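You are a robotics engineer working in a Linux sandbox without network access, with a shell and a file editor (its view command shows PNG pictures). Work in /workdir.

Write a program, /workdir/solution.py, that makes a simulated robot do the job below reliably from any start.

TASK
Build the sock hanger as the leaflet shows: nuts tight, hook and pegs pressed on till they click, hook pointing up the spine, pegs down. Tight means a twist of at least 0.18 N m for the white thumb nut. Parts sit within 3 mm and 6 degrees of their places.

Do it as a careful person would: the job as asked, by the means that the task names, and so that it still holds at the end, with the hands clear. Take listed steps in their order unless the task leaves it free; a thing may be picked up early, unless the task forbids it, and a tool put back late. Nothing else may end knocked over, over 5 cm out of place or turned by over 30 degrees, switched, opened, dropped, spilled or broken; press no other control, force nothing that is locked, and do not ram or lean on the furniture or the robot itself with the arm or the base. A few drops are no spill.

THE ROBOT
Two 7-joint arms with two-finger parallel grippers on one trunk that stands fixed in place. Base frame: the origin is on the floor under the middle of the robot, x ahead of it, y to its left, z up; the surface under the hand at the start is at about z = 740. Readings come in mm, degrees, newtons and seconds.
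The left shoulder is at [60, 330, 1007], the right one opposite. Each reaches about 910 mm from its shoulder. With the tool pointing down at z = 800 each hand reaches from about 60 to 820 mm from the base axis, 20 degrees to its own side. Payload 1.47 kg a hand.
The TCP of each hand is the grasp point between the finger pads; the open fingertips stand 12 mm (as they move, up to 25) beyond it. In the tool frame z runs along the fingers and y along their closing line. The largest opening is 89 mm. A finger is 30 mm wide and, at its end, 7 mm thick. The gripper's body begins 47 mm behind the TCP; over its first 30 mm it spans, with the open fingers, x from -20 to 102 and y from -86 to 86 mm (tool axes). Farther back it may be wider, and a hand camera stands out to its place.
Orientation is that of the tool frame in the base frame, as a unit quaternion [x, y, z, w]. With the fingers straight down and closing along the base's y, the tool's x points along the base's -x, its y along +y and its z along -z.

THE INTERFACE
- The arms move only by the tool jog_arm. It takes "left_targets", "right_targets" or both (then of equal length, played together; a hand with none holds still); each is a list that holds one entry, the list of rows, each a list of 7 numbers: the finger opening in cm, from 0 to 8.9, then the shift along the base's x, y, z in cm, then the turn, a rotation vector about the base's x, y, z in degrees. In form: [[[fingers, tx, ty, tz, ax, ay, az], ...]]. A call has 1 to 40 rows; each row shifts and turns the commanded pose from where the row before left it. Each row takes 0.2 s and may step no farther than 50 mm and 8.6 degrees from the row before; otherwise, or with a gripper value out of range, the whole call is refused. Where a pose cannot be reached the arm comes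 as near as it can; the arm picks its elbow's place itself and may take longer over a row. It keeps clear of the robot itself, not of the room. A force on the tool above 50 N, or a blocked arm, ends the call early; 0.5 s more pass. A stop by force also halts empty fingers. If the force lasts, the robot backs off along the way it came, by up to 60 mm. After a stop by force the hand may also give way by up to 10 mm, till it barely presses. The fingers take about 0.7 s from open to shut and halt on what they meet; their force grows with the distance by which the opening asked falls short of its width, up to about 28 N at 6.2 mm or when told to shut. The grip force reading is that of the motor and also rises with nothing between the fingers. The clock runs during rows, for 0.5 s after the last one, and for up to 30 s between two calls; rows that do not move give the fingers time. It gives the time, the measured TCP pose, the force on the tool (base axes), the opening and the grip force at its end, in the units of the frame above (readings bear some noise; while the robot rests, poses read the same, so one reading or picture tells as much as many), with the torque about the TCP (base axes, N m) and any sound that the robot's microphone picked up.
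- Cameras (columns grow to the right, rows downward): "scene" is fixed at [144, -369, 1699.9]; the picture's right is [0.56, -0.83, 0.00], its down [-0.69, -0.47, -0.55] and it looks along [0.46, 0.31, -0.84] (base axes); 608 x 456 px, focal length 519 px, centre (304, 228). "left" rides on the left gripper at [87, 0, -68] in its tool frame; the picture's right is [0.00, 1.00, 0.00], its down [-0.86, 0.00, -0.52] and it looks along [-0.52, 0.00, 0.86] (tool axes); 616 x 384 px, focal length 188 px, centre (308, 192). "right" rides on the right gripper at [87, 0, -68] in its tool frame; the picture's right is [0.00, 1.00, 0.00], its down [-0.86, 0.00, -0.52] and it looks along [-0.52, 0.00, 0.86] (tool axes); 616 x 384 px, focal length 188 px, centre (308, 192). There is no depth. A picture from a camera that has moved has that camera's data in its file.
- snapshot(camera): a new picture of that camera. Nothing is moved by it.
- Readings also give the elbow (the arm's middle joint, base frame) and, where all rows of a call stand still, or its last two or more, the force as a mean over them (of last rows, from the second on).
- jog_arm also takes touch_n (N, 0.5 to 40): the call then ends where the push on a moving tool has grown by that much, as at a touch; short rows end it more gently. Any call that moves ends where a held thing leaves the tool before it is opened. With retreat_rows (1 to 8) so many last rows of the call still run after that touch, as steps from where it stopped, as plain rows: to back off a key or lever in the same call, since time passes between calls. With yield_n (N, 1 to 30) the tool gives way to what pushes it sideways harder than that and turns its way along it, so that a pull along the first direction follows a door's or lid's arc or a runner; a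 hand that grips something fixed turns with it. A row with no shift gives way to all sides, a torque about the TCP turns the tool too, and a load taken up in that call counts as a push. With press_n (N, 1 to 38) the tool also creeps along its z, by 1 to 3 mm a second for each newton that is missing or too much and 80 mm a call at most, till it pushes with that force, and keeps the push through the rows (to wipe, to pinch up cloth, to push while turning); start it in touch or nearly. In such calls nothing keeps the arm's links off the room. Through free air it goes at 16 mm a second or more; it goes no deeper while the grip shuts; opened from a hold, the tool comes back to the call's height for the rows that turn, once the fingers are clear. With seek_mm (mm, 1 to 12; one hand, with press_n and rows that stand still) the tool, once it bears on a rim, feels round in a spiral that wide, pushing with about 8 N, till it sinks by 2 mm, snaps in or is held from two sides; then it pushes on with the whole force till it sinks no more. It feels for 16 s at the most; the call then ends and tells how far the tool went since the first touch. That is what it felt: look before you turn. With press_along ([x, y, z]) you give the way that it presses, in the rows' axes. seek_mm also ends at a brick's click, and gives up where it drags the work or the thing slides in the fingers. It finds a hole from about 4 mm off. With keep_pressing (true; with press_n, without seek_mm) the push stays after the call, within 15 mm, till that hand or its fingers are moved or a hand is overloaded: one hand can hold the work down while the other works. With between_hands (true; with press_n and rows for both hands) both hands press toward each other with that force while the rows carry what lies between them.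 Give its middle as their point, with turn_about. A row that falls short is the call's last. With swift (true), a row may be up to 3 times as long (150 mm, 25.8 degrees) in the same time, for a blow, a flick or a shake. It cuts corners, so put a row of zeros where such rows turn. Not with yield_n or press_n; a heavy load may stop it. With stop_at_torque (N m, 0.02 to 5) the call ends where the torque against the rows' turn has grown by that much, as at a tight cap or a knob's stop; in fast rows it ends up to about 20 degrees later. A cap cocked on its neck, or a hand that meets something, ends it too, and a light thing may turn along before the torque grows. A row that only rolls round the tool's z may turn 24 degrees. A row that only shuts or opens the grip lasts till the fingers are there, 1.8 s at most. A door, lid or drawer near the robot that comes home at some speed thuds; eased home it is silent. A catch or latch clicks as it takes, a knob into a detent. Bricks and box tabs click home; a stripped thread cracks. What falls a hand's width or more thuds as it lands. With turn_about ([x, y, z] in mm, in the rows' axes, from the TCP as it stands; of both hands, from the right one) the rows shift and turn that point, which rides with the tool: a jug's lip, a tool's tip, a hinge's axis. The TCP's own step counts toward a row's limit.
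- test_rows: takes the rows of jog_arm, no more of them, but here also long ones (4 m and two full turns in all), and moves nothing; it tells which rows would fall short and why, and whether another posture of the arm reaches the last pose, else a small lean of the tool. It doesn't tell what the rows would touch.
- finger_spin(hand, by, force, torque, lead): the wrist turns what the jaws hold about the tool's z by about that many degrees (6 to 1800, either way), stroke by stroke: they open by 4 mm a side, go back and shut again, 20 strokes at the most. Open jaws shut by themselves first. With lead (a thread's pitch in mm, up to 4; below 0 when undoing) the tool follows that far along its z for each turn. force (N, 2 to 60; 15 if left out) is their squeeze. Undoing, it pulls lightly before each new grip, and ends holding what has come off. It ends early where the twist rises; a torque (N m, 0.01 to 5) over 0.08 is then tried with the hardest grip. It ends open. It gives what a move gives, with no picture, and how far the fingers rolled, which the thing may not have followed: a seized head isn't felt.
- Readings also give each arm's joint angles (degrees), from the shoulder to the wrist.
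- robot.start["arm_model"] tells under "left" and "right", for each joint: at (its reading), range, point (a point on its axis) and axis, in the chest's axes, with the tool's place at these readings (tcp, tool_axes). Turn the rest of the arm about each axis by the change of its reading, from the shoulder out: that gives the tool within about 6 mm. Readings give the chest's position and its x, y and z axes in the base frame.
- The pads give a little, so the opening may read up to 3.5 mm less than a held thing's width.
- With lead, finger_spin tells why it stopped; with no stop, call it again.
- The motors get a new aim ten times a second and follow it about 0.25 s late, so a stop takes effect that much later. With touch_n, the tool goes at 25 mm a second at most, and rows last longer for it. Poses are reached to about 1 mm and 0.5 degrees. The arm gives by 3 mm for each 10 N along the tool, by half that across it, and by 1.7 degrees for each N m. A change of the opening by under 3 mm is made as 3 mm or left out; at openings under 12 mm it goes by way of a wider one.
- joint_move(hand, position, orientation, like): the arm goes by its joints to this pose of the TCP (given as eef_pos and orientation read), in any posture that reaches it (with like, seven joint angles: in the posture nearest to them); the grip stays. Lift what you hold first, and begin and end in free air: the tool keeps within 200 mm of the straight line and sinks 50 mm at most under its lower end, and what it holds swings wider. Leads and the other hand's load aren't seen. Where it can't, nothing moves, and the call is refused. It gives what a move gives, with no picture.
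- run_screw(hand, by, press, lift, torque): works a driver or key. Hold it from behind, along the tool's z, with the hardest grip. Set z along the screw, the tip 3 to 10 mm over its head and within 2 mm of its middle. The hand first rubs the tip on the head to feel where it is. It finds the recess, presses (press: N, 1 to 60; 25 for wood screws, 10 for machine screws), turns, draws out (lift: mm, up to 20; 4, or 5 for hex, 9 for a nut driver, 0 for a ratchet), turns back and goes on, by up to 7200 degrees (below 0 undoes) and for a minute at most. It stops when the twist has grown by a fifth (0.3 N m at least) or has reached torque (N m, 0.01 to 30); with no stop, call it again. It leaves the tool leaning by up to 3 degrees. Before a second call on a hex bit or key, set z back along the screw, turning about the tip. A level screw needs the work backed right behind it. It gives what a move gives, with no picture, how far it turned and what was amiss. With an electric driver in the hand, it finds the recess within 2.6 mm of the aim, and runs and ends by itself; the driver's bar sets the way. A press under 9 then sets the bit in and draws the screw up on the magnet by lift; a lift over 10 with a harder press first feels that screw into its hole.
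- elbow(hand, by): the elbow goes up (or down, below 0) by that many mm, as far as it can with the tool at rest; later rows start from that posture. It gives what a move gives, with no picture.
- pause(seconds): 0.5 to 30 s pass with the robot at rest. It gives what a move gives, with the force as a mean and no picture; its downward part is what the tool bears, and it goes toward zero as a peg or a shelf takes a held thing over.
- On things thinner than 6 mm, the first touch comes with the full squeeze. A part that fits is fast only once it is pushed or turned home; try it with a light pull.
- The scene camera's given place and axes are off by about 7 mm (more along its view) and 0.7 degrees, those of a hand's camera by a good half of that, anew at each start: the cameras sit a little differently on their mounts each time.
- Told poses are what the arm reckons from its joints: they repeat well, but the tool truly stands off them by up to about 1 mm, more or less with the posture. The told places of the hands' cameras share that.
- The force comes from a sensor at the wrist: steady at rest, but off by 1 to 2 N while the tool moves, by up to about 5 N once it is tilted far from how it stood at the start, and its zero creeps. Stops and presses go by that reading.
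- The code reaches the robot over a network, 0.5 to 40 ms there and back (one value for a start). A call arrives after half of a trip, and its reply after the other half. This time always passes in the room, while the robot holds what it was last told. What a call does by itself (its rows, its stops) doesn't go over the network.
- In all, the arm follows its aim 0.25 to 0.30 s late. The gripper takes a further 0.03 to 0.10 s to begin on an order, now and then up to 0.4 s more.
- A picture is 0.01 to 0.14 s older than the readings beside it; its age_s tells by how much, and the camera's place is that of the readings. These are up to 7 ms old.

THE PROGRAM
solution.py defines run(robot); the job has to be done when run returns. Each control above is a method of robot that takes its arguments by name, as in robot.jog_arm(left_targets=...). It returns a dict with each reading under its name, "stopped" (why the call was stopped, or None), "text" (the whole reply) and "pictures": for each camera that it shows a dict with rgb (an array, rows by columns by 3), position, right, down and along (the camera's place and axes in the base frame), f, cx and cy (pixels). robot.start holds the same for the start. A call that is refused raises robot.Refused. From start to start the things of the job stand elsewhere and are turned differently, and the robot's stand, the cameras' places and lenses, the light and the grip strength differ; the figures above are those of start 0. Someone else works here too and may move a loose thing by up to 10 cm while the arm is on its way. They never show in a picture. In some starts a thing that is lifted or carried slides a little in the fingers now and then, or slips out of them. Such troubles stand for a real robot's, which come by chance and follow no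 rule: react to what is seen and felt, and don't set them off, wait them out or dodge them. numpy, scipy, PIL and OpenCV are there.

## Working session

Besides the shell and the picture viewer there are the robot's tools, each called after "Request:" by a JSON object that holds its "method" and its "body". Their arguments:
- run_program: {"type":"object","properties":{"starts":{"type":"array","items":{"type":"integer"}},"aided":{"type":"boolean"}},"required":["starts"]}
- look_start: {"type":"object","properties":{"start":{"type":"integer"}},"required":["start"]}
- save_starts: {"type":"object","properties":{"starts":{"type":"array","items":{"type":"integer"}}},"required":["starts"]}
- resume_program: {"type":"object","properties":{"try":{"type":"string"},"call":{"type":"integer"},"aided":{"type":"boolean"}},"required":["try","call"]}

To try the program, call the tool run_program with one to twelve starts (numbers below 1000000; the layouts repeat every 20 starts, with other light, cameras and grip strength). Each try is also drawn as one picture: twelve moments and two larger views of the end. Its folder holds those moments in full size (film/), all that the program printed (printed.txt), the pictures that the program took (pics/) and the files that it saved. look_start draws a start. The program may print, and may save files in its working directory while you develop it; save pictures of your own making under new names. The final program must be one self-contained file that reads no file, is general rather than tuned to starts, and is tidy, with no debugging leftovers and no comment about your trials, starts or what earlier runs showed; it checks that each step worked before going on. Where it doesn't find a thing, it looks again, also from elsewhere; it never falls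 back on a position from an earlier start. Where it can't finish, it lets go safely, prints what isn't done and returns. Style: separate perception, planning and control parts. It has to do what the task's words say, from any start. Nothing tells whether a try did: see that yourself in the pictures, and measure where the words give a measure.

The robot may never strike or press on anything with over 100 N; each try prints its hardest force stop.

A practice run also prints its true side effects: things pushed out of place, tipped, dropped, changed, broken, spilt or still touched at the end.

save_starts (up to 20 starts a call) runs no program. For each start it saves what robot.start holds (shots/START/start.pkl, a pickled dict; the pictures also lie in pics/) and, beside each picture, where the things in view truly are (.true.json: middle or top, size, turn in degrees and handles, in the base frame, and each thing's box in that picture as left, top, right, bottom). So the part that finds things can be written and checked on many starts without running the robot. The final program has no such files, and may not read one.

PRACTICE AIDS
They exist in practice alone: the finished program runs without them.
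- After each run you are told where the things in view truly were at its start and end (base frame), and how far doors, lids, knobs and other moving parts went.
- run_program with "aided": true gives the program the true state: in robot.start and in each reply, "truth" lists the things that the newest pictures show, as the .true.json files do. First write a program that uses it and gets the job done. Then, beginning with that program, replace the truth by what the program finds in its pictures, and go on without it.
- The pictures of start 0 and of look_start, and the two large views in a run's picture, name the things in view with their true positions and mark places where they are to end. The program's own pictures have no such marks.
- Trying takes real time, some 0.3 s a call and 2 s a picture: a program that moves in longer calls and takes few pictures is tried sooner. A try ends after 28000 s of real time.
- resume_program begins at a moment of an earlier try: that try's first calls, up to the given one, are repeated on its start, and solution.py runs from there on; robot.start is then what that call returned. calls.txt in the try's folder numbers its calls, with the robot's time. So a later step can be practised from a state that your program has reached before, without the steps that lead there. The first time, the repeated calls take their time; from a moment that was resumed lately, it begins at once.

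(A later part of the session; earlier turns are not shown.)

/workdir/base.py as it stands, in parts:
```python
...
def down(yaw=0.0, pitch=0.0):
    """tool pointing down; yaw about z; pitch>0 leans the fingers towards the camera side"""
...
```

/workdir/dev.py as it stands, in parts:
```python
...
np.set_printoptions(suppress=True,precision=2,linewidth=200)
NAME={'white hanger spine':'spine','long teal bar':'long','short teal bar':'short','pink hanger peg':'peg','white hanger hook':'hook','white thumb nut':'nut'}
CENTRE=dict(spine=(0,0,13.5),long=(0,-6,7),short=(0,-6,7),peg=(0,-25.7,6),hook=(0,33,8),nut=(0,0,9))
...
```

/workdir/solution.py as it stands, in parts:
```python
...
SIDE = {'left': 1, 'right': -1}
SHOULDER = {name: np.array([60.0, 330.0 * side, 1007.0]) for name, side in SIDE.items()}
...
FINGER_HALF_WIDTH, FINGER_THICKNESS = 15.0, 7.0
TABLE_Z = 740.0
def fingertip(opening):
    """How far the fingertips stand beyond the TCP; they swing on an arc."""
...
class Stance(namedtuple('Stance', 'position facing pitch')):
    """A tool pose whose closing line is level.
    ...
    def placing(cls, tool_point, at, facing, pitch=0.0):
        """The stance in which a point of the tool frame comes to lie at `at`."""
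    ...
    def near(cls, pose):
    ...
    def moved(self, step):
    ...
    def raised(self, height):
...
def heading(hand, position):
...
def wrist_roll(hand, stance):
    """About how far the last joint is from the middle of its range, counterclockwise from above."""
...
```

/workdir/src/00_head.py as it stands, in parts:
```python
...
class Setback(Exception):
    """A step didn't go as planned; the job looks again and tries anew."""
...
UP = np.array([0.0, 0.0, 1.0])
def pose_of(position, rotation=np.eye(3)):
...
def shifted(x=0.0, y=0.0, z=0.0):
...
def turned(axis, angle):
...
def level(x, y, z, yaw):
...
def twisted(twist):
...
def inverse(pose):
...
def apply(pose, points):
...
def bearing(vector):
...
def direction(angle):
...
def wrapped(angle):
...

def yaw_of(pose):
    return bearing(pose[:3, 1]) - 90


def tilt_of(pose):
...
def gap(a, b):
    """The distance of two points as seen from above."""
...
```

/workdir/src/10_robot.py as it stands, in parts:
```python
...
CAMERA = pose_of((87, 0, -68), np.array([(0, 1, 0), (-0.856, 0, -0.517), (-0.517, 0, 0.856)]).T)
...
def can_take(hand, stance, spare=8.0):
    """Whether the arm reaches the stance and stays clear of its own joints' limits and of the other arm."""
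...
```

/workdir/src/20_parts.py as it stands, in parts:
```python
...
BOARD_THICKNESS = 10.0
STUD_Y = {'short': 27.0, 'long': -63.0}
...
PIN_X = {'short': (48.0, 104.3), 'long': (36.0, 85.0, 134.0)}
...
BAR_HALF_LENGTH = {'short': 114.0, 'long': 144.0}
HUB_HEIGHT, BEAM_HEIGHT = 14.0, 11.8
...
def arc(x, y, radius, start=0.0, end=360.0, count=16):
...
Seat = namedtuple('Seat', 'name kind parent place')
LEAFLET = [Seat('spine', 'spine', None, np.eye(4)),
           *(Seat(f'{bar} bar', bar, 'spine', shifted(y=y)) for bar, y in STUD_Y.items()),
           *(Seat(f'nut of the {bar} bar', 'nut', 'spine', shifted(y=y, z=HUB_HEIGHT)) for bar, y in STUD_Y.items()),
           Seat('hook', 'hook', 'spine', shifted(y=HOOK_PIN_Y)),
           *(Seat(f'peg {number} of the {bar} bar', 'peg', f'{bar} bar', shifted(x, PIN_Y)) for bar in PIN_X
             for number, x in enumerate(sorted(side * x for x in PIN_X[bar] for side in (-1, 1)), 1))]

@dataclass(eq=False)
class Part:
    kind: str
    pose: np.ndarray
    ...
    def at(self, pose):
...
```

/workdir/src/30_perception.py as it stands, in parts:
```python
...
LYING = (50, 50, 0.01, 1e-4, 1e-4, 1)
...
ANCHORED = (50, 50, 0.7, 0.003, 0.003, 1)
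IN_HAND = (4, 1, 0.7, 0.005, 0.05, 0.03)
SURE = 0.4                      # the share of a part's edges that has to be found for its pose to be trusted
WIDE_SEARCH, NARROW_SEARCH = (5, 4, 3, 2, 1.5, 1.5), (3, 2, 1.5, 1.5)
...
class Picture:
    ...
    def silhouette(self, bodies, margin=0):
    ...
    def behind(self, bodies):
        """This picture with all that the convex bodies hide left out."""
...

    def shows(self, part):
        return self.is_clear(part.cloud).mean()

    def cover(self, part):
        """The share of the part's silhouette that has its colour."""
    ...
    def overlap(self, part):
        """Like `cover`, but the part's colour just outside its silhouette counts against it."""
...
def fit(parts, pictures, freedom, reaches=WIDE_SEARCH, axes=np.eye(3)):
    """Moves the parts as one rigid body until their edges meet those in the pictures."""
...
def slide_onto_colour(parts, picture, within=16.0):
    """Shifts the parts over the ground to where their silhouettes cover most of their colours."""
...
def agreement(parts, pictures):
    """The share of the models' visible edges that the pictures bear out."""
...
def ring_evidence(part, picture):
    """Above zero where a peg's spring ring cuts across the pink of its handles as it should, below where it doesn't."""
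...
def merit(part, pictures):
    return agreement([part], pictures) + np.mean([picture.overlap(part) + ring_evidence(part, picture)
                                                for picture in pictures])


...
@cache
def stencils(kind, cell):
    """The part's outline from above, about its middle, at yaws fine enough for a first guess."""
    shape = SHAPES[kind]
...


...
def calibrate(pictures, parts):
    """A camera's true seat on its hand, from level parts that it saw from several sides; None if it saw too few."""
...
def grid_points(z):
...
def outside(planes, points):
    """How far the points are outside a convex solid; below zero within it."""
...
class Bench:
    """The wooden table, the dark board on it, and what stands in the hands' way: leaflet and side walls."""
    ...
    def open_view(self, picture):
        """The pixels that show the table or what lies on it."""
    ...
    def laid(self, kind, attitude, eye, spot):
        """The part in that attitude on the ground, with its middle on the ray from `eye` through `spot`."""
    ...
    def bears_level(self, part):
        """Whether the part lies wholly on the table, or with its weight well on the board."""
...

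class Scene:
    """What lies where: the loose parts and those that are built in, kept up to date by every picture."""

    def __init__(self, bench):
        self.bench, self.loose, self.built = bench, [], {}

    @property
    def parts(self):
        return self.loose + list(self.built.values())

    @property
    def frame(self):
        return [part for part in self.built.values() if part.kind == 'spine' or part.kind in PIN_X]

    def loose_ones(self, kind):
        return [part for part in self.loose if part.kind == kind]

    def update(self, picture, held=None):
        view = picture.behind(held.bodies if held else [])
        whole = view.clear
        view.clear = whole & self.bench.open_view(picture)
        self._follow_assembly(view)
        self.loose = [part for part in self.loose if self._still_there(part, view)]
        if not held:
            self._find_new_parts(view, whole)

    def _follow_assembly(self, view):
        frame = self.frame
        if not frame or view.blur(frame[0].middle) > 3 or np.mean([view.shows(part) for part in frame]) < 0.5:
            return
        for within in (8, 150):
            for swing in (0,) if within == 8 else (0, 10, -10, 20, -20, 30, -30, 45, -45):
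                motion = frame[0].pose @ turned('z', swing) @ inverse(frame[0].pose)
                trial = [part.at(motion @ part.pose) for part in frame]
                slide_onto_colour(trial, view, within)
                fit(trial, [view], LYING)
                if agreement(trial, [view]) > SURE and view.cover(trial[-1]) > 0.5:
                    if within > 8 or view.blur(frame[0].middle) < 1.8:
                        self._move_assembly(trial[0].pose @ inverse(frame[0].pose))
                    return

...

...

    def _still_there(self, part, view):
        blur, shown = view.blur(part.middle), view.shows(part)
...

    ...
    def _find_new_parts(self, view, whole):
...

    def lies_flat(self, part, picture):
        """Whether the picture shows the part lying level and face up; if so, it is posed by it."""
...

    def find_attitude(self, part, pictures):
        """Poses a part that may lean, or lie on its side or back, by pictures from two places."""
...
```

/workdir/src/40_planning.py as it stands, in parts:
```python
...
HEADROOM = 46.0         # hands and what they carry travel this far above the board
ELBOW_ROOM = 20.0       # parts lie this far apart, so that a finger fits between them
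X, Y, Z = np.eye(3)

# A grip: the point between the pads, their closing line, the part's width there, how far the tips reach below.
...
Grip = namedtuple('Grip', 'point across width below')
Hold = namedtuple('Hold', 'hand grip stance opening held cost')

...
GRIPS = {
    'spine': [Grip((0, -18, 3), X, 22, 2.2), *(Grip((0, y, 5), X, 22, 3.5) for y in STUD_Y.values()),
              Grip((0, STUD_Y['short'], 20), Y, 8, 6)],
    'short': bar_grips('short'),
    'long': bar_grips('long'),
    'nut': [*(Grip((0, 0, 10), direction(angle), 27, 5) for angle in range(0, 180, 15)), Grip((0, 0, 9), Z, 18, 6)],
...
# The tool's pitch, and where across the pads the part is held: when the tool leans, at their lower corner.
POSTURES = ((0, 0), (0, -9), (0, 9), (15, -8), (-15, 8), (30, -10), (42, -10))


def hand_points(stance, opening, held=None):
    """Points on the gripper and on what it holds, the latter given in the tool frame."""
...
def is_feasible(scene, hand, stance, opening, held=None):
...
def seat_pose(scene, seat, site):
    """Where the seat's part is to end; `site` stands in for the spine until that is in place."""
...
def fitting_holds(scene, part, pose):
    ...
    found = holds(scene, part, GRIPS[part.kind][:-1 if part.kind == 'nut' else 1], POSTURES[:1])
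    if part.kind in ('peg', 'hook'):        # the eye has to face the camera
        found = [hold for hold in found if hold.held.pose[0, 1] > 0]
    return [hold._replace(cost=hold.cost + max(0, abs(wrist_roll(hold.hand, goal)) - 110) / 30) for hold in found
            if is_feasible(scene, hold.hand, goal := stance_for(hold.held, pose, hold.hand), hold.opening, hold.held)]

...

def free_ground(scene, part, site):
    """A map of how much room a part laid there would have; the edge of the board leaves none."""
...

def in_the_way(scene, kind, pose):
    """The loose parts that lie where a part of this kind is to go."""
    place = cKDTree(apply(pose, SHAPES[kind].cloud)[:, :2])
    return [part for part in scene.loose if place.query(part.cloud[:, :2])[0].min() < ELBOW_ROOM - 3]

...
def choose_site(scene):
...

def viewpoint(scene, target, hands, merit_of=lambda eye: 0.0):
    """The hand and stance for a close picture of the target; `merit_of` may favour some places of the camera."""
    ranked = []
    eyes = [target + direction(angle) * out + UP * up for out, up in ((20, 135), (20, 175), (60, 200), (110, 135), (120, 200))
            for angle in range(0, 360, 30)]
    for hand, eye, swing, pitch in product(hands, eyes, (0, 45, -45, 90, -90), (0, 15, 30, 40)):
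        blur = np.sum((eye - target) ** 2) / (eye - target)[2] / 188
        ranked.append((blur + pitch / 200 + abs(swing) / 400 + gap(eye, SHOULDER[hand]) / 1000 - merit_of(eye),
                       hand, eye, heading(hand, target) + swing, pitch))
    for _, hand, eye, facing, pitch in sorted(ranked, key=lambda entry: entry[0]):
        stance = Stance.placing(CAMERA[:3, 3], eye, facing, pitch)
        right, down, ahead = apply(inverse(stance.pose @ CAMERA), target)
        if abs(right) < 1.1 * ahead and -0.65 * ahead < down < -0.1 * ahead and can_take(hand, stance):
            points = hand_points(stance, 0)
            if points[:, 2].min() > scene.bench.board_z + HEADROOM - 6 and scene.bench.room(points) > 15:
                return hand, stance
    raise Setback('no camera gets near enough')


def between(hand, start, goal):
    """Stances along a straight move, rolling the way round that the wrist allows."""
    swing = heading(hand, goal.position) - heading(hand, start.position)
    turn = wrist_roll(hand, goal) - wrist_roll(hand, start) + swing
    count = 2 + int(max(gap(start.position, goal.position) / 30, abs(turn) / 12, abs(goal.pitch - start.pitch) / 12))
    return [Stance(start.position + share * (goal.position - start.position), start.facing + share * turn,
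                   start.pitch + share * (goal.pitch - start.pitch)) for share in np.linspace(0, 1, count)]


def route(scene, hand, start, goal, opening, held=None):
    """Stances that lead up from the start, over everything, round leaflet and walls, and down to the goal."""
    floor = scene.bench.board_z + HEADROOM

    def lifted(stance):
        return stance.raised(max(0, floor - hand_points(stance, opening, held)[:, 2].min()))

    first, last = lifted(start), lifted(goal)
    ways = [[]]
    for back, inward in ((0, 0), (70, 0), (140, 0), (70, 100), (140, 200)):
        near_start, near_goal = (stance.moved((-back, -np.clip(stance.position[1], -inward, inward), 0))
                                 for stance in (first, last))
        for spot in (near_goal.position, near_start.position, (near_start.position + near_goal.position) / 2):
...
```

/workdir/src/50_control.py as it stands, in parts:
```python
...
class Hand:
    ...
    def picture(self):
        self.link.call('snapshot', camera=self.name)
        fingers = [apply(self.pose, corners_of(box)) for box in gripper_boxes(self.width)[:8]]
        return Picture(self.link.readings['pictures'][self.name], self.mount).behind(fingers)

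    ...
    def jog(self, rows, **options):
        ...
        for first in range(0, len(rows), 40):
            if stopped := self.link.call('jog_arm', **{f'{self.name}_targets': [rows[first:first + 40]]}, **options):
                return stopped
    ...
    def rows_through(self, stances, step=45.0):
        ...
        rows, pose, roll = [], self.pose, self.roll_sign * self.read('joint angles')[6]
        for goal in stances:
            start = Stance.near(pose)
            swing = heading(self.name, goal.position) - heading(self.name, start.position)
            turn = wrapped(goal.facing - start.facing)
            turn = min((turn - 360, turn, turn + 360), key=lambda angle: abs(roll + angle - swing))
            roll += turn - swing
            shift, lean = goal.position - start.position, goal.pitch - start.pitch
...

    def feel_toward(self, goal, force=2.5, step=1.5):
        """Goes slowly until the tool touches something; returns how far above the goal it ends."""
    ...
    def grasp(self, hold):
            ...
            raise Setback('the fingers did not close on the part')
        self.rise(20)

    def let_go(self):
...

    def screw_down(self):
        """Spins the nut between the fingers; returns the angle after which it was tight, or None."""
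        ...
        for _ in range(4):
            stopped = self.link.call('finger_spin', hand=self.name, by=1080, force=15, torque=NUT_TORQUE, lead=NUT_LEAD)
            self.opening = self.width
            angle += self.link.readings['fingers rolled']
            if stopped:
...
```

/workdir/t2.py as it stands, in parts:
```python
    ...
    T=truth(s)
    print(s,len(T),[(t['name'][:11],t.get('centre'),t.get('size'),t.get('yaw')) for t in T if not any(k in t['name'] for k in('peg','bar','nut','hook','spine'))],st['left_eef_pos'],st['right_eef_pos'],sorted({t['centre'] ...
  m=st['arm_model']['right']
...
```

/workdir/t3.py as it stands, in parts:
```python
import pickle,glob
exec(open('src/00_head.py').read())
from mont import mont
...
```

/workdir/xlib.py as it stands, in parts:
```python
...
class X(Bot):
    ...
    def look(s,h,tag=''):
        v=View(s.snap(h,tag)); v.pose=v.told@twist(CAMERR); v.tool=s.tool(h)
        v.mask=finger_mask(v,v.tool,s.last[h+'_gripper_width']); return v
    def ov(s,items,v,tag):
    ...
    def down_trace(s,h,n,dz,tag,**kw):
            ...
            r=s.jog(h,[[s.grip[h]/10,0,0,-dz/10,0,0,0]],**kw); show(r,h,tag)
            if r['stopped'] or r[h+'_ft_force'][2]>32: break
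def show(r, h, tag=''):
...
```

```bash
cd /workdir && python3 - <<'EOF'
import re
p='src/30_perception.py'; s=open(p).read()
s=s.replace('''    def shows(self, part):
''','''    def around(self, point, radius):
        """This picture with all but a level disc round the point left out."""
        rest = copy(self)
        rest.clear = self.clear & self.silhouette([np.insert(arc(*point[:2], radius), 2, point[2], axis=1)])
        return rest

    def shows(self, part):
''')
s=s.replace('''    return agreement([part], pictures) + np.mean([picture.overlap(part) + ring_evidence(part, picture)
                                                for picture in pictures])
''','''    ring = max((ring_evidence(part, picture) for picture in pictures), key=abs)
    return agreement([part], pictures) + np.mean([picture.overlap(part) for picture in pictures]) + ring
''')
s=s.replace('''@cache
def stencils(''','''def refit_held(held, tool, picture):
    """The part between the fingers, in the tool frame, as the picture shows it; None if it doesn't."""
    guesses = [held.at(tool @ shifted(x=slide) @ held.pose) for slide in (0, 5, -5, 10, -10)]
    for guess in guesses:
        fit([guess], [picture], IN_HAND, axes=tool[:3, :3])
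    best = max(guesses, key=lambda guess: agreement([guess], [picture]) + 0.05 * (guess is guesses[0]))
    return held.at(inverse(tool) @ best.pose) if agreement([best], [picture]) > 0.75 * SURE else None


@cache
def stencils(''')
a=s.index("class Scene:"); b=s.index("    def _still_there(")
s=s[:a]+'''class Scene:
    """What lies where: the loose parts and those that are built in, kept up to date by every picture."""

    def __init__(self, bench):
        self.bench, self.loose, self.built = bench, [], {}
        self.play = {}      # by how much each bar is swung about its stud

    @property
    def parts(self):
        return self.loose + list(self.built.values())

    @property
    def frame(self):
        return [part for part in self.built.values() if part.kind == 'spine' or part.kind in PIN_X]

    def loose_ones(self, kind):
        return [part for part in self.loose if part.kind == kind]

    def lacks(self, kind):
        return sum(seat.kind == kind for seat in LEAFLET) > sum(part.kind == kind for part in self.parts)

    def build_in(self, seat, pose):
        self.built[seat.name] = Part(seat.kind, pose)
        self._place_assembly(self.built['spine'].pose)

    def take_out(self, seat):
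        self.loose.append(self.built.pop(seat.name))

    def update(self, picture, held=None):
        view = picture.behind(held.bodies if held else [])
        whole = view.clear
        view.clear = whole & self.bench.open_view(picture)
        self._follow_assembly(view)
        self.loose = [part for part in self.loose if self._still_there(part, view)]
        if not held:
            self._find_new_parts(view, whole)

    def _place_assembly(self, spine_pose):
        for seat in LEAFLET:
            if seat.name in self.built:
                base = self.built[seat.parent].pose @ seat.place if seat.parent else spine_pose
                self.built[seat.name].pose = base @ turned('z', self.play.get(seat.name, 0))

    def _bare_frame(self, picture):
        return picture.behind([body for part in self.built.values() if part not in self.frame for body in part.bodies])

    def _follow_assembly(self, view):
        frame = self.frame
        if not frame or view.blur(frame[0].middle) > 3 or np.mean([view.shows(part) for part in frame]) < 0.4:
            return
        bare = self._bare_frame(view)
        for within, swing in [(0, 0), (10, 0)] + [(150, swing) for swing in (0, 10, -10, 20, -20, 32, -32, 45, -45)]:
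            motion = frame[0].pose @ turned('z', swing) @ inverse(frame[0].pose)
            trial, seen = [part.at(motion @ part.pose) for part in frame], bare if within < 150 else view
            if within:
                slide_onto_colour(trial, seen, within)
            fit(trial, [seen], LYING)
            if agreement(trial, [seen]) > SURE and all(seen.cover(part) > 0.5 for part in trial[1:] or trial):
                break
        else:
            return
        if within > 10 or view.blur(frame[0].middle) < 1.8:
            for name, bar in self.built.items():
                if bar.kind in PIN_X and seen.shows(swung := trial[frame.index(bar)]) > 0.5:
                    fit([swung], [seen], LYING, NARROW_SEARCH)
                    self.play[name] = np.clip(yaw_of(inverse(trial[0].pose) @ swung.pose), -2.5, 2.5)
            self._place_assembly(level(*trial[0].pose[:2, 3], self.bench.board_z, yaw_of(trial[0].pose)))

    def locate_seat(self, seat, picture):
        """The seat's pose as this very picture shows the frame round it; None if it doesn't show."""
        parent, own = self.built[seat.parent], self.built.get(seat.name)
        believed = parent.pose @ seat.place
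        carriers = [copy(part) for part in (self.frame if parent.kind == 'spine' else [parent]) if part is not own]
        view = self._bare_frame(picture).behind(own.bodies if own else []).around(believed[:3, 3], 100)
        fit(carriers, [view], ANCHORED)
        pose = carriers[0].pose @ seat.place
        return level(*pose[:2, 3], believed[2, 3], yaw_of(pose)) if agreement(carriers, [view]) > 0.75 * SURE else None

    def misfit(self, seat, picture):
        """How far, in mm and degrees, the built part is off its seat; without end if it doesn't show there."""
        place = self.locate_seat(seat, picture)
        if place is None:
            return np.inf, np.inf
        guesses = [Part(seat.kind, place @ turned('z', swing)) for swing in (0, 7, -7)]
        for guess in guesses:
            fit([guess], [picture], ANCHORED)
        best = max(guesses, key=lambda guess: agreement([guess], [picture]))
        if picture.cover(best) < 0.4 or agreement([best], [picture]) < 0.6 * SURE:
            return np.inf, np.inf
        return gap(best.pose[:3, 3], place[:3, 3]), 0 if seat.kind == 'nut' else abs(yaw_of(inverse(place) @ best.pose))

'''+s[b:]
s=re.sub(r"        self.debug = .*\n","",s)
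s=s.replace('''def yaw_of(pose):''','''def yaw_of(pose):''')
open(p,'w').write(s)

p='src/00_head.py'; s=open(p).read()
s=s.replace("    return bearing(pose[:3, 1]) - 90\n","    return wrapped(bearing(pose[:3, 1]) - 90)\n")
open(p,'w').write(s)

p='src/20_parts.py'; s=open(p).read()
s=s.replace('''           *(Seat(f'nut of the {bar} bar', 'nut', 'spine', shifted(y=y, z=HUB_HEIGHT)) for bar, y in STUD_Y.items()),
''','''           *(Seat(f'nut of the {bar} bar', 'nut', 'spine', shifted(y=STUD_Y[bar], z=HUB_HEIGHT)) for bar in ('long', 'short')),
''')
s=s.replace('''

@dataclass(eq=False)''','''
# How high over its seat a part is when it bears on the top of its pin, and when it has slid on as far as it goes.
Fit = namedtuple('Fit', 'entry rest')
FITS = {'short': Fit(22, 0), 'long': Fit(22, 0), 'nut': Fit(13, 7.2), 'hook': Fit(11, 2), 'peg': Fit(9.5, 1.5)}
# Where the fingertips press a part on, and how far they are open: the hook's pin comes up between them.
PRESSES = {'hook': ((0, 0, 18), 9.0), 'peg': ((0, -9, 12.5), 0.0)}


@dataclass(eq=False)''')
open(p,'w').write(s)

p='src/40_planning.py'; s=open(p).read()
s=s.replace("Hold = namedtuple('Hold', 'hand grip stance opening held cost')","Hold = namedtuple('Hold', 'hand grip stance opening held cost fits', defaults=[False])")
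s=s.replace('''        # the eye has to face the camera''','''        # the camera has to stand out on the far side of the hanger''')
s=s.replace('''    return [hold._replace(cost=hold.cost + max(0, abs(wrist_roll(hold.hand, goal)) - 110) / 30) for hold in found
            if is_feasible''','''    return [hold._replace(cost=hold.cost + max(0, abs(wrist_roll(hold.hand, goal)) - 110) / 30, fits=True) for hold in found
            if is_feasible''')
s=s.replace('''def free_ground(''','''def best_hold(scene, part, pose, bias):
    """The best way to take the part, if it can straight to `pose`; None if there is none. `bias` adds to the costs."""
    found = [] if pose is None else fitting_holds(scene, part, pose)
    if not found or min(hold.cost + bias(hold) for hold in found) > RELAY_COST:
        found += [hold._replace(cost=hold.cost + RELAY_COST) for hold in moving_holds(scene, part)]
    return min((hold._replace(cost=hold.cost + bias(hold)) for hold in found), key=lambda hold: hold.cost, default=None)


def next_part(scene, seat, site, bias):
    """The part to take next for that seat, and the pose that it is to reach, or None if it is only in the way."""
    pose = seat_pose(scene, seat, site)
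    blocking = in_the_way(scene, seat.kind, pose)
    if len(blocking) > 1 or (blocking and blocking[0].kind != seat.kind):
        wanted, pose = [part for part in blocking if part.kind != seat.kind] or blocking, None
    else:
        wanted = blocking or scene.loose_ones(seat.kind)
    ranked = [(hold.cost + gap(part.middle, site[:3, 3]) / 100, part) for part in wanted
              if (hold := best_hold(scene, part, pose, bias))]
    if ranked:
        return min(ranked, key=lambda entry: entry[0])[1], pose
    for part in wanted:
        if not part.examined:
            return part, pose
        for other in in_the_way(scene, part.kind, part.pose):
            if other is not part and best_hold(scene, other, None, bias):
                return other, None
    raise Setback('no hand can get hold of the part')


def free_ground(''')
s=s.replace('''X, Y, Z = np.eye(3)
''','''RELAY_COST = 6.0        # of laying a part down and taking it anew
X, Y, Z = np.eye(3)
''')
a=s.index("def viewpoint("); b=s.index("def between(")
s=s[:a]+'''def viewpoint(scene, target, hands, merit_of=lambda eye: 0.0):
    """The hand and stance for a close picture of the target; `merit_of` may favour some places of the camera."""
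    ranked = []
    sight_lines = [np.array([right, down, 1]) for right in (0, 0.6, -0.6) for down in (-0.15, -0.55)]
    for hand, swing, pitch, lift in product(hands, range(-120, 121, 30), (0, -25, 20, 40), (0, 40, 80)):
        stance = Stance(np.zeros(3), heading(hand, target) + swing, pitch)
        stance = stance.raised(scene.bench.board_z + HEADROOM + lift - hand_points(stance, 0)[:, 2].min())
        camera = stance.pose @ CAMERA
        for line in sight_lines:
            sight = camera[:3, :3] @ line
            eye = target + sight * (camera[2, 3] - target[2]) / sight[2]
            blur = np.sum((eye - target) ** 2) / (eye - target)[2] / 188
            cost = blur + abs(pitch) / 200 + abs(swing) / 400 + gap(eye, SHOULDER[hand]) / 1000 - merit_of(eye)
            ranked.append((cost, hand, stance.moved(eye - camera[:3, 3])))
    for _, hand, stance in sorted(ranked, key=lambda entry: entry[0]):
        if can_take(hand, stance) and scene.bench.room(hand_points(stance, 0)) > 15:
            return hand, stance
    raise Setback('no camera gets near enough')


def side_view(part, side):
    """Favours cameras that look at the part aslant, from one of its long sides."""
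    across = direction(bearing(part.pose[:3, 0 if part.kind in PIN_X else 1]) + 90 * side)
    return lambda eye: 3 * min((eye - part.middle) @ across / np.linalg.norm(eye - part.middle), 0.7)


def survey_stances(hand):
    return [Stance.placing(CAMERA[:3, 3], (x, y * SIDE[hand], TABLE_Z + 350), 0.0, pitch)
            for x, y, pitch in ((470, 330, 25), (470, 120, 25), (650, 120, 30), (650, 330, 30))]


def search_spots(scene):
    """Spots all over the table, in an order that is quick to visit."""
    spots = grid_points(scene.bench.board_z)[::55, 20::50]
    spots[1::2] = spots[1::2, ::-1]
    return [spot for spot in spots.reshape(-1, 3) if outside(scene.bench.table, spot) < 0 < scene.bench.room(spot)]


def probing_stance(scene, hand):
    """The shut fingertips on a bare spot of the board."""
    spots = grid_points(scene.bench.board_z)[::5, ::5].reshape(-1, 3)
    taken = cKDTree(np.vstack([part.cloud for part in scene.parts] + [np.zeros((1, 3))]))
    room = np.minimum(taken.query(spots)[0], -outside(scene.bench.board, spots))
    spot = spots[np.argmax(np.minimum(room, 45) - np.linalg.norm(spots[:, :2] - (520, 100 * SIDE[hand]), axis=1) / 25)]
    return Stance.placing((0, 0, fingertip(0)), spot, heading(hand, spot))


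def calibration_tours(scene, hand, targets):
    """Sets of stances that show some of the targets from three sides, the richest first."""
    ranked = []
    for target in targets:
        ahead = heading(hand, target.middle)
        tour = [Stance.placing(CAMERA[:3, 3], target.middle + direction(ahead + swing) * beyond + UP * 145, ahead + swing)
                for swing, beyond in ((-95, 15), (0, 15), (0, 90), (95, 15))]
        if all(is_feasible(scene, hand, stance, 0) for stance in tour):
            company = sum(gap(other.middle, target.middle) < 120 for other in targets)
            ranked.append((gap(target.middle, (500, 100 * SIDE[hand])) / 120 - min(company, 4), tour))
    return [tour for _, tour in sorted(ranked, key=lambda entry: entry[0])]


def tightening_roles(scene, seat):
    """The hand that holds the long bar down, its stance, and the hand that spins the seat's nut."""
    bar, nut, ranked = scene.built['long bar'], scene.built[seat.name], []
    for (holder, spinner), end, swing in product((('right', 'left'), ('left', 'right')), (-1, 1), (0, 15, -15)):
        spot = apply(bar.pose, (end * (BAR_HALF_LENGTH['long'] - 6), 0, BEAM_HEIGHT))
        outward = spot - bar.pose[:3, 3]
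        stance = Stance.placing((FINGER_HALF_WIDTH, 0, fingertip(0)), spot, bearing(outward) + swing, -25.0)
        if (outward[1] * SIDE[holder] > 0 and is_feasible(scene, holder, stance, 0)
                and is_feasible(scene, spinner, spinning_stance(spinner, nut.pose), 0)):
            ranked.append((abs(swing) / 10 + abs(wrist_roll(holder, stance)) / 10 + gap(nut.middle, SHOULDER[spinner]) / 50,
                           holder, stance, spinner))
    if not ranked:
        raise Setback('the hands cannot both get at the hanger')
    return min(ranked, key=lambda entry: entry[0])[1:]


def spinning_stance(hand, seat_pose):
    """The fingers round a nut, wherever it is on its thread."""
    return Stance.placing((0, 0, fingertip(28)), apply(seat_pose, (0, 0, 10.5)), heading(hand, seat_pose[:3, 3]))


def pressing_stance(scene, part, hands):
    """The hand and stance with which a hook or peg is pressed on."""
    point, opening = PRESSES[part.kind]
    stance = Stance.placing((0, 0, fingertip(opening)), apply(part.pose, point), bearing(part.pose[:3, 1]))
    for hand in hands:
        if is_feasible(scene, hand, stance, opening):
            return hand, stance, opening
    raise Setback('no hand can press there')


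'''+s[b:]
s=s.replace('''def hand_points(''','''PARKED = {hand: Stance(np.array([330.0, 330.0 * side, TABLE_Z + 260]), 0.0, 0.0) for hand, side in SIDE.items()}


def hand_points(''',1).replace('''(42, -10))


PARKED''','''(42, -10))
PARKED''')
open(p,'w').write(s)

p='src/50_control.py'; s=open(p).read()
s=s.replace('''        for goal in stances:
            start = Stance.near(pose)
''','''        for goal in stances:
            if goal is not stances[-1] and np.abs(goal.pose - pose)[:3].max(0) @ (50, 50, 50, 1) < 3:
                continue
            rows += [self.row()] * bool(rows)       # a halt, so that the corner isn't cut
            start = Stance.near(pose)
''')
s=s.replace("        self.rise(20)\n","        self.rise(HEADROOM)\n")
open(p,'w').write(s)
EOF
cat > src/60_job.py <<'EOF'


# ======================================================================================================
# The job
# ======================================================================================================

TRIES_PER_SEAT, MOVES_PER_SEAT = 6, 14
NUT_LEAST_TURN = 1000.0         # a nut that is tight sooner hasn't run down its thread


class Builder:
    def __init__(self, robot):
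        self.link = Link(robot)
        self.hands = {name: Hand(self.link, name) for name in SIDE}
        self.active = self.hands['right']
        self.scene = self.site = None
        self.done = set()               # the seats whose parts are fast
        self.failed_holds = []

    # ---- Getting about and looking

    def travel(self, hand, goal, opening=None):
        if opening is not None:
            hand.opening = opening
        if self.scene is None:
            return hand.move(goal)
        held = hand.hold.held if hand.hold else None
        hand.move(*route(self.scene, hand.name, hand.stance, goal, max(hand.width, hand.opening), held))
        hand.keep_elbow_up()

    def park(self, hand):
        if not hand.is_at(PARKED[hand.name], within=20, askew=10):
            self.travel(hand, PARKED[hand.name], opening=0)
            self.link.call('elbow', hand=hand.name, by=100)

    def go(self, name, goal, opening=None):
        """Brings one hand to the goal, once the other is out of its way."""
        for hand in self.hands.values():
            if hand.name != name:
                self.park(hand)
        self.active = self.hands[name]
        self.travel(self.active, goal, opening)
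        return self.active

    def look(self, hand):
        picture = hand.picture()
        self.scene.update(picture, hand.load)
        return picture

    def look_at(self, spot, merit_of=lambda eye: 0.0):
        def staying(eye):
            return merit_of(eye) + 0.0
        name, stance = viewpoint(self.scene, spot, SIDE, staying)
        return self.look(self.go(name, stance, opening=0))

    def survey(self):
        return [(name, self.go(name, stance, opening=0).picture()) for name in SIDE for stance in survey_stances(name)]

    def search_for(self, kind):
        """Looks the table over, from above and then from close by, until a loose part of that kind shows."""
        for name in (self.active.name, *(name for name in SIDE if name != self.active.name)):
            for stance in survey_stances(name):
                self.look(self.go(name, stance, opening=0))
                if self.scene.loose_ones(kind):
                    return
        for spot in search_spots(self.scene):
            try:
                self.look_at(spot)
            except Setback:
                continue
            if self.scene.loose_ones(kind):
                return
        raise Setback('the part is nowhere to be seen')

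    # ---- Getting to know the bench

    def map_out(self, pictures, board_z):
        self.scene = Scene(Bench(pictures, board_z))
        for picture in pictures:
            self.scene.update(picture)

    def probe_board(self, name):
        stance = probing_stance(self.scene, name)
        hand = self.go(name, stance.raised(25), opening=0)
        height = hand.feel_toward(stance.raised(-25), force=3)
        hand.rise(HEADROOM)
        if height < 2:
            raise Setback('the board is not where it shows')
        return self.scene.bench.board_z - 25 + height

    def calibrate_camera(self, name):
        targets = [part for part in self.scene.loose if part.kind != 'nut' and self.scene.bench.bears_level(part)]
        for tour in calibration_tours(self.scene, name, targets)[:5]:
            pictures = [self.go(name, stance, opening=0).picture() for stance in tour]
            if (mount := calibrate(pictures, targets)) is not None:
                self.hands[name].mount = mount
                return pictures
        raise Setback(f'the {name} camera finds nothing to be checked against')

    def prepare(self):
        """Maps the bench, feels the height of the board, and finds how the cameras sit."""
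        self.scene = None
        for hand in self.hands.values():
            hand.mount = np.zeros(6)
            self.park(hand)
        overview = self.survey()
        pictures = [picture for _, picture in overview]
        self.map_out(pictures, TABLE_Z + BOARD_THICKNESS)
        board_z = self.probe_board('right')
        self.map_out(pictures, board_z)
        close_ups = self.calibrate_camera('right') + self.calibrate_camera('left')
        for name, picture in overview:
            picture.pose = picture.told @ twisted(self.hands[name].mount)
        self.map_out(pictures, board_z)
        for picture in close_ups:
            self.scene.update(picture)
        self.site = choose_site(self.scene)

    # ---- Taking and laying down

    def bias(self, hold):
        """Holds like one that failed cost more; the one that the hand is already over costs less."""
        def is_like(name, stance, within):
            return (name == hold.hand and gap(stance.position, hold.stance.position) < within
                    and abs(wrapped(stance.facing - hold.stance.facing)) < 20 and abs(stance.pitch - hold.stance.pitch) < 8)
        return (4 * sum(is_like(failed.hand, failed.stance, 8) for failed in self.failed_holds)
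                + 0.4 * (hold.hand != self.active.name) - 0.6 * is_like(self.active.name, self.active.stance, 15))

    def examine(self, part, picture):
        """Finds out exactly how the part lies, beginning with a close picture of it."""
        if part.examined:
            fit([part], [picture], LYING, NARROW_SEARCH)
        elif not self.scene.lies_flat(part, picture):
            pictures = [picture] + [self.look_at(part.middle, side_view(part, side)) for side in (-1, 1)]
            if part in self.scene.loose and not self.scene.find_attitude(part, pictures):
                self.scene.loose.remove(part)

    def take(self, part, pose):
        """Picks the part up and returns the hand; None if a closer look calls for a new plan."""
        seen_from = None
        for _ in range(5):
            hold = best_hold(self.scene, part, pose, self.bias)
            if hold is None and part.examined:
                return None
            if hold and seen_from and self.active.is_at(hold.stance.raised(HEADROOM), within=20, askew=25):
                break
            if hold:
                picture = self.look(self.go(hold.hand, hold.stance.raised(HEADROOM), hold.opening))
            else:
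                picture = self.look_at(part.middle)
            stance = self.active.stance
            if part in self.scene.loose:
                self.examine(part, picture)
            if part not in self.scene.loose:
                return None
            seen_from = hold and self.active.is_at(stance, within=2)
        else:
            raise Setback('the part looks different from each side')
        self.failed_holds.append(hold)
        part.examined = False
        try:
            self.active.grasp(hold)
        finally:
            if self.active.hold:
                self.scene.loose.remove(part)
        self.failed_holds.pop()
        return self.active

    def lay_down(self, hand, goal):
        """Lays the held part on free ground, handy for taking it on to `goal`."""
        stance = resting_place(self.scene, hand.load, hand.hold, self.site, goal)
        if stance is None:
            raise Setback('there is no room to lay the part down')
        self.go(hand.name, stance.raised(HEADROOM))
        hand.set_down(stance)
        part = hand.load
        hand.let_go()
        hand.rise(HEADROOM)
        self.scene.loose.append(self.scene.come_to_rest(part))

    # ---- Building

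    def line_up(self, hand, seat):
        """The stance that seats the held part, from a picture that shows both it and the seat."""
        goal = stance_for(hand.hold.held, seat_pose(self.scene, seat, self.site), hand.name)
        for _ in range(4):
            self.go(hand.name, goal.raised(FITS[seat.kind].entry + 14))
            picture = hand.picture()
            held = hand.hold.held if seat.kind == 'nut' else refit_held(hand.hold.held, hand.pose, picture)
            if held is None or tilt_of(hand.pose @ held.pose) > 5:
                raise Setback('the part has shifted in the fingers')
            hand.hold = hand.hold._replace(held=held)
            self.scene.update(picture, hand.load)
            pose = self.scene.locate_seat(seat, picture.behind(hand.load.bodies))
            if pose is None or in_the_way(self.scene, seat.kind, pose, margin=3):
                raise Setback('the seat is not to be seen or not free')
            before, goal = goal, stance_for(held, pose, hand.name)
            if gap(before.position, goal.position) < 6:
                return goal
        raise Setback('the seat does not stay put')

    def put_in(self, hand, seat):
        """Puts the held part in its seat, lets go, and checks that it lies right."""
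        clicks = self.link.clicks
        if seat.parent is None:
            goal = stance_for(hand.hold.held, self.site, hand.name)
            self.go(hand.name, goal.raised(HEADROOM)).set_down(goal)
        elif not any(hand.slip_on(self.line_up(hand, seat), FITS[seat.kind]) for _ in range(2)):
            raise Setback('the part does not go on')
        self.scene.build_in(seat, level(*hand.load.pose[:2, 3], self.scene.bench.board_z, yaw_of(hand.load.pose)))
        hand.let_go()
        hand.rise(24)
        if self.link.clicks > clicks and seat.kind in PRESSES:
            self.done.add(seat.name)

    def check(self, seat, picture):
        if seat.parent and seat.kind != 'nut':
            distance, angle = self.scene.misfit(seat, picture)
            if distance > 3 or angle > 4:
                self.done.discard(seat.name)
                self.scene.take_out(seat)
                raise Setback('the part does not lie right in its seat')

    def tighten(self, seat):
        name, stance, spinner = tightening_roles(self.scene, seat)
        holder, hand = self.hands[name], self.hands[spinner]
        self.go(spinner, spinning_stance(spinner, self.scene.built[seat.name].pose).raised(30), opening=42)
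        self.look(hand)
        stance = tightening_roles(self.scene, seat)[1]
        self.travel(holder, stance.raised(HEADROOM), opening=0)
        holder.hold_down(stance)
        pose = self.scene.locate_seat(seat, self.look(hand))
        if pose is None:
            raise Setback('the nut is not to be seen')
        stance = spinning_stance(spinner, pose)
        hand.move(stance.raised(18), within=1)
        if hand.feel_toward(stance, force=4, step=4) > 3:
            raise Setback('the fingers met something on their way down')
        angle = hand.screw_down()
        hand.rise(HEADROOM)
        holder.rise(HEADROOM)
        if angle is None:
            raise Setback('the nut does not come tight')

    def press_on(self, seat, picture):
        part = self.scene.built[seat.name]
        part = part.at(self.scene.locate_seat(seat, picture))
        name, stance, opening = pressing_stance(self.scene, part, (self.active.name, *SIDE))
        if not self.go(name, stance.raised(14), opening).click_home(stance):
            raise Setback('the part does not click')

    def fill(self, seat):
        for _ in range(MOVES_PER_SEAT):
            if not self.scene.loose_ones(seat.kind):
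                self.search_for(seat.kind)
            part, pose = next_part(self.scene, seat, self.site, self.bias)
            if hand := self.take(part, pose):
                if hand.hold.fits:
                    return self.put_in(hand, seat)
                self.lay_down(hand, part.middle if pose is None else pose[:3, 3])
        raise Setback('no part gets to the seat')

    def build(self, seat):
        if seat.name in self.scene.built:
            picture = self.look_at(self.scene.built[seat.name].middle)
        else:
            self.fill(seat)
            picture = self.look(self.active)
        self.check(seat, picture)
        if seat.kind == 'nut':
            self.tighten(seat)
        elif seat.kind in PRESSES and seat.name not in self.done:
            self.press_on(seat, picture)
        self.done.add(seat.name)

    def recover(self):
        """Brings the hands up, lays down what they hold, and looks at what has happened."""
        for hand in self.hands.values():
            if not hand.has_its_load:
                hand.hold = None
            if hand.pose[2, 3] < self.scene.bench.board_z + HEADROOM + 20:
                hand.rise(HEADROOM)
        hand = self.active
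        if hand.hold:
            self.lay_down(hand, hand.load.middle)
        self.look(hand)

    def attempt(self, step, *arguments):
        for _ in range(TRIES_PER_SEAT):
            try:
                if self.is_upset:
                    self.recover()
                self.is_upset = False
                step(*arguments)
                return True
            except Setback as setback:
                self.is_upset = self.site is not None
                print(f'{arguments[0].name if arguments else "bench"}: {setback}')
        return False

    is_upset = False

    def run(self):
        if self.attempt(self.prepare):
            for seat in LEAFLET:
                if not self.attempt(self.build, seat) and seat.kind != 'peg':
                    break
        for hand in self.hands.values():
            self.park(hand)
        undone = [seat.name for seat in LEAFLET if seat.name not in self.done]
        print('Not done: ' + ', '.join(undone) if undone else 'The sock hanger is built.')


def run(robot):
    Builder(robot).run()
EOF
python3 - <<'EOF'
p='/workdir/src/40_planning.py'; s=open(p).read()
s=s.replace('''def in_the_way(scene, kind, pose):''','''def in_the_way(scene, kind, pose, margin=ELBOW_ROOM - 3):''').replace("[0].min() < ELBOW_ROOM - 3]","[0].min() < margin]")
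open(p,'w').write(s)
p='/workdir/src/30_perception.py'; s=open(p).read()
s=s.replace('''    def lies_flat(self''','''    def come_to_rest(self, part):
        """How a part that is let go just over the ground is likely to lie: on the side that is nearest to down."""
        attitude = part.pose[:3, :3]
        axis = np.abs(attitude[2]).argmax()
        levelling = Rotation.align_vectors([UP], [attitude[:, axis] * np.sign(attitude[2, axis])])[0].as_matrix()
        return self.bench.laid(part.kind, pose_of((0, 0, 0), levelling @ attitude), part.middle + 1000 * UP, part.middle)

    def lies_flat(self''')
open(p,'w').write(s)
EOF
cat > dbg_tail.py <<'EOF'


# ---- development wrapper
import pickle, functools, traceback, time as _time
_NAME={'white hanger spine':'spine','long teal bar':'long','short teal bar':'short','pink hanger peg':'peg','white hanger hook':'hook','white thumb nut':'nut'}
_CENTRE=dict(spine=(0,0,13.5),long=(0,-6,7),short=(0,-6,7),peg=(0,-25.7,6),hook=(0,33,8),nut=(0,0,9))
_G=dict(depth=0,n=0,shots=[],truth=[],b=None,f=None)
def _log(*a):
    t=_G['b'].link.readings['t'] if _G['b'] else 0
    _G['f'].write(f"{t:7.1f} {'  '*_G['depth']}"+' '.join(str(x) for x in a)+'\n'); _G['f'].flush()
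def _r(v,n=1): return '['+','.join(f'{x:.{n}f}' for x in np.ravel(v))+']'
def _err(kind,pose):
    T=[t for t in _G['truth'] if _NAME.get(t['name'])==kind]
    if not T: return ''
    c=apply(pose,_CENTRE[kind]); t=min(T,key=lambda t:gap(t['centre'],c))
    return f" err{_r(np.r_[c-t['centre'],0 if kind=='nut' else wrapped(yaw_of(pose)-t['yaw'])])}tt{t.get('tilt')}"
def _s(x):
    if isinstance(x,Part): return f"<{x.kind} {_r(x.middle,0)} y{yaw_of(x.pose):.0f} t{tilt_of(x.pose):.0f}>"
    if isinstance(x,Hold): return f"<hold {x.hand} g{[g is x.grip for g in GRIPS[x.held.kind]].index(True)} {_s(x.stance)} c{x.cost:.1f} {'fits' if x.fits else 'relay'}>"
    if isinstance(x,Stance): return f"{_r(x.position)}f{x.facing:.0f}p{x.pitch:.0f}"
    if isinstance(x,(Seat,Hand)): return x.name
    if isinstance(x,(Picture,Scene,Builder)) or callable(x): return ''
    if isinstance(x,np.ndarray): return _r(np.r_[x[:3,3],yaw_of(x)]) if x.shape==(4,4) else _r(x,2)
    if isinstance(x,(tuple,list)): return '('+' '.join(_s(y) for y in x)+')'
    if isinstance(x,float): return f'{x:.2f}'
    return str(x)
def _trace(owner,name,enter=True,extra=None):
    f=owner[name] if isinstance(owner,dict) else getattr(owner,name)
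    @functools.wraps(f)
    def g(*a,**k):
        if enter: _log('>',name,_s(a))
        _G['depth']+=1
        try: r=f(*a,**k)
        except Setback as e:
            _G['depth']-=1; _log('!',name,e); raise
        _G['depth']-=1
        _log('<' if enter else '=',name,'' if enter else _s(a),'->',_s(r),extra(r,*a) if extra else '')
        return r
    if isinstance(owner,dict): owner[name]=g
    else: setattr(owner,name,g)
_call=Link.call
def _logged(self,control,**k):
    _G['n']+=1
    before=self.clicks; st=_call(self,control,**k); R=self.readings
    h=k.get('hand') or k.get('camera') or ('left' if 'left_targets' in k else 'right')
    if control=='snapshot':
        b=_G['b']; hand=b.hands[h]; _G['truth']=R.get('truth') or []
        sc=b.scene
        _G['shots'].append(dict(call=_G['n'],t=R['t'],hand=h,shot={a:v for a,v in R['pictures'][h].items() if a!='rgb'},tool=hand.pose,opening=hand.width,mount=hand.mount.copy(),truth=_G['truth'],
            held=(hand.hold.held.kind,hand.hold.held.pose.copy()) if hand.hold else None,site=b.site,play=dict(sc.play) if sc else None,
            bench=dict(vars(sc.bench)) if sc else None,loose=[(q.kind,q.pose.copy(),q.blur,q.examined) for q in sc.loose] if sc else None,built={a:(q.kind,q.pose.copy()) for a,q in sc.built.items()} if sc else None))
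        _log(f"#{_G['n']} picture {len(_G['shots'])-1} {h}")
    else:
        rows=k.get(h+'_targets',[[]])[0]
        _log(f"#{_G['n']} {control} {h} {len(rows)}",{a:v for a,v in k.items() if 'targets' not in a and a!='hand'} or '',_r(R[h+'_eef_pos']),'F',_r(R[h+'_ft_force']),'w',R[h+'_gripper_width'],'CLICK' if self.clicks>before else '',(st or '')[:110],R.get('heard') or '',R.get('fingers rolled') if control=='finger_spin' else '')
    R.pop('heard',None)
    return st
Link.call=_logged
for _n in 'prepare search_for probe_board calibrate_camera take lay_down line_up put_in tighten press_on build recover look_at'.split(): _trace(Builder,_n)
for _n in 'grasp slip_on click_home set_down hold_down'.split(): _trace(Hand,_n)
_trace(Hand,'screw_down'); _trace(Hand,'feel_toward',False)
_trace(Builder,'examine',True,lambda r,b,q,p: _s(q)+_err(q.kind,q.pose)+f' agr{agreement([q],[p]):.2f}')
_trace(Scene,'locate_seat',False); _trace(Scene,'misfit',False)
_trace(Scene,'find_attitude',False,lambda r,sc,q,P: f'merit{merit(q,P):.2f}')
_trace(globals(),'refit_held',False,lambda r,held,tool,p: '' if r is None else f"d{_r(r.pose[:3,3]-held.pose[:3,3])} tilt{tilt_of(tool@r.pose):.1f} agr{agreement([r.at(tool@r.pose)],[p]):.2f}"+_err(r.kind,tool@r.pose))
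for _n in 'calibrate next_part choose_site resting_place'.split(): _trace(globals(),_n,False)
_update=Scene.update
def _upd(self,picture,held=None):
    old=list(self.loose); sp=self.built['spine'].pose.copy() if self.built else None
    _update(self,picture,held)
    new=[q for q in self.loose if q not in old]; gone=[q for q in old if q not in self.loose]
    txt=''.join(' +'+_s(q)+_err(q.kind,q.pose) for q in new)+''.join(' -'+_s(q) for q in gone)
    if sp is not None:
        q=self.built['spine'].pose
        if np.abs(q-sp).max()>1e-6: txt+=f" frame{_r(np.r_[(q-sp)[:2,3],wrapped(yaw_of(q)-yaw_of(sp))])}"+_err('spine',q)+' play'+_r(list(self.play.values()))
    if txt: _log('scene',txt)
Scene.update=_upd
def run(robot):
    _G['f']=open('trace.txt','w'); b=_G['b']=Builder(robot)
    try: b.run()
    except Exception:
        _log(traceback.format_exc()); print(traceback.format_exc()[-700:])
    finally:
        pickle.dump(_G['shots'],open('shots.pkl','wb'))
        print('t',b.link.readings['t'],'cpu',round(_time.process_time()))
EOF
cat > build.sh <<'EOF'
#!/bin/bash
cd /workdir; cat src/*.py > solution.py
[ "$1" = dbg ] && cat dbg_tail.py >> solution.py
[ -n "$2" ] && echo "$2" >> solution.py
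python3 -c "import solution" && wc -l solution.py
EOF
chmod +x build.sh; ./build.sh dbg "LEAFLET_ALL=LEAFLET; TRIES_PER_SEAT=3"
```

```text
1993 solution.py
```

```bash
cd /workdir && python3 - <<'EOF'
p='src/60_job.py'; s=open(p).read()
s=s.replace('''        def staying(eye):
            return merit_of(eye) + 0.0
        name, stance = viewpoint(self.scene, spot, SIDE, staying)
''','''        name, stance = viewpoint(self.scene, spot, SIDE, merit_of)
''')
open(p,'w').write(s)
p='src/40_planning.py'; s=open(p).read()
s=s.replace('''    floor = scene.bench.board_z + HEADROOM

    def lifted''','''    if gap(start.position, goal.position) < 12 and abs(wrapped(goal.facing - start.facing)) + abs(goal.pitch - start.pitch) < 10:
        return [goal]
    floor = scene.bench.board_z + HEADROOM

    def lifted''')
open(p,'w').write(s)
EOF
./build.sh dbg "TRIES_PER_SEAT=3"
```

```text
1993 solution.py
```

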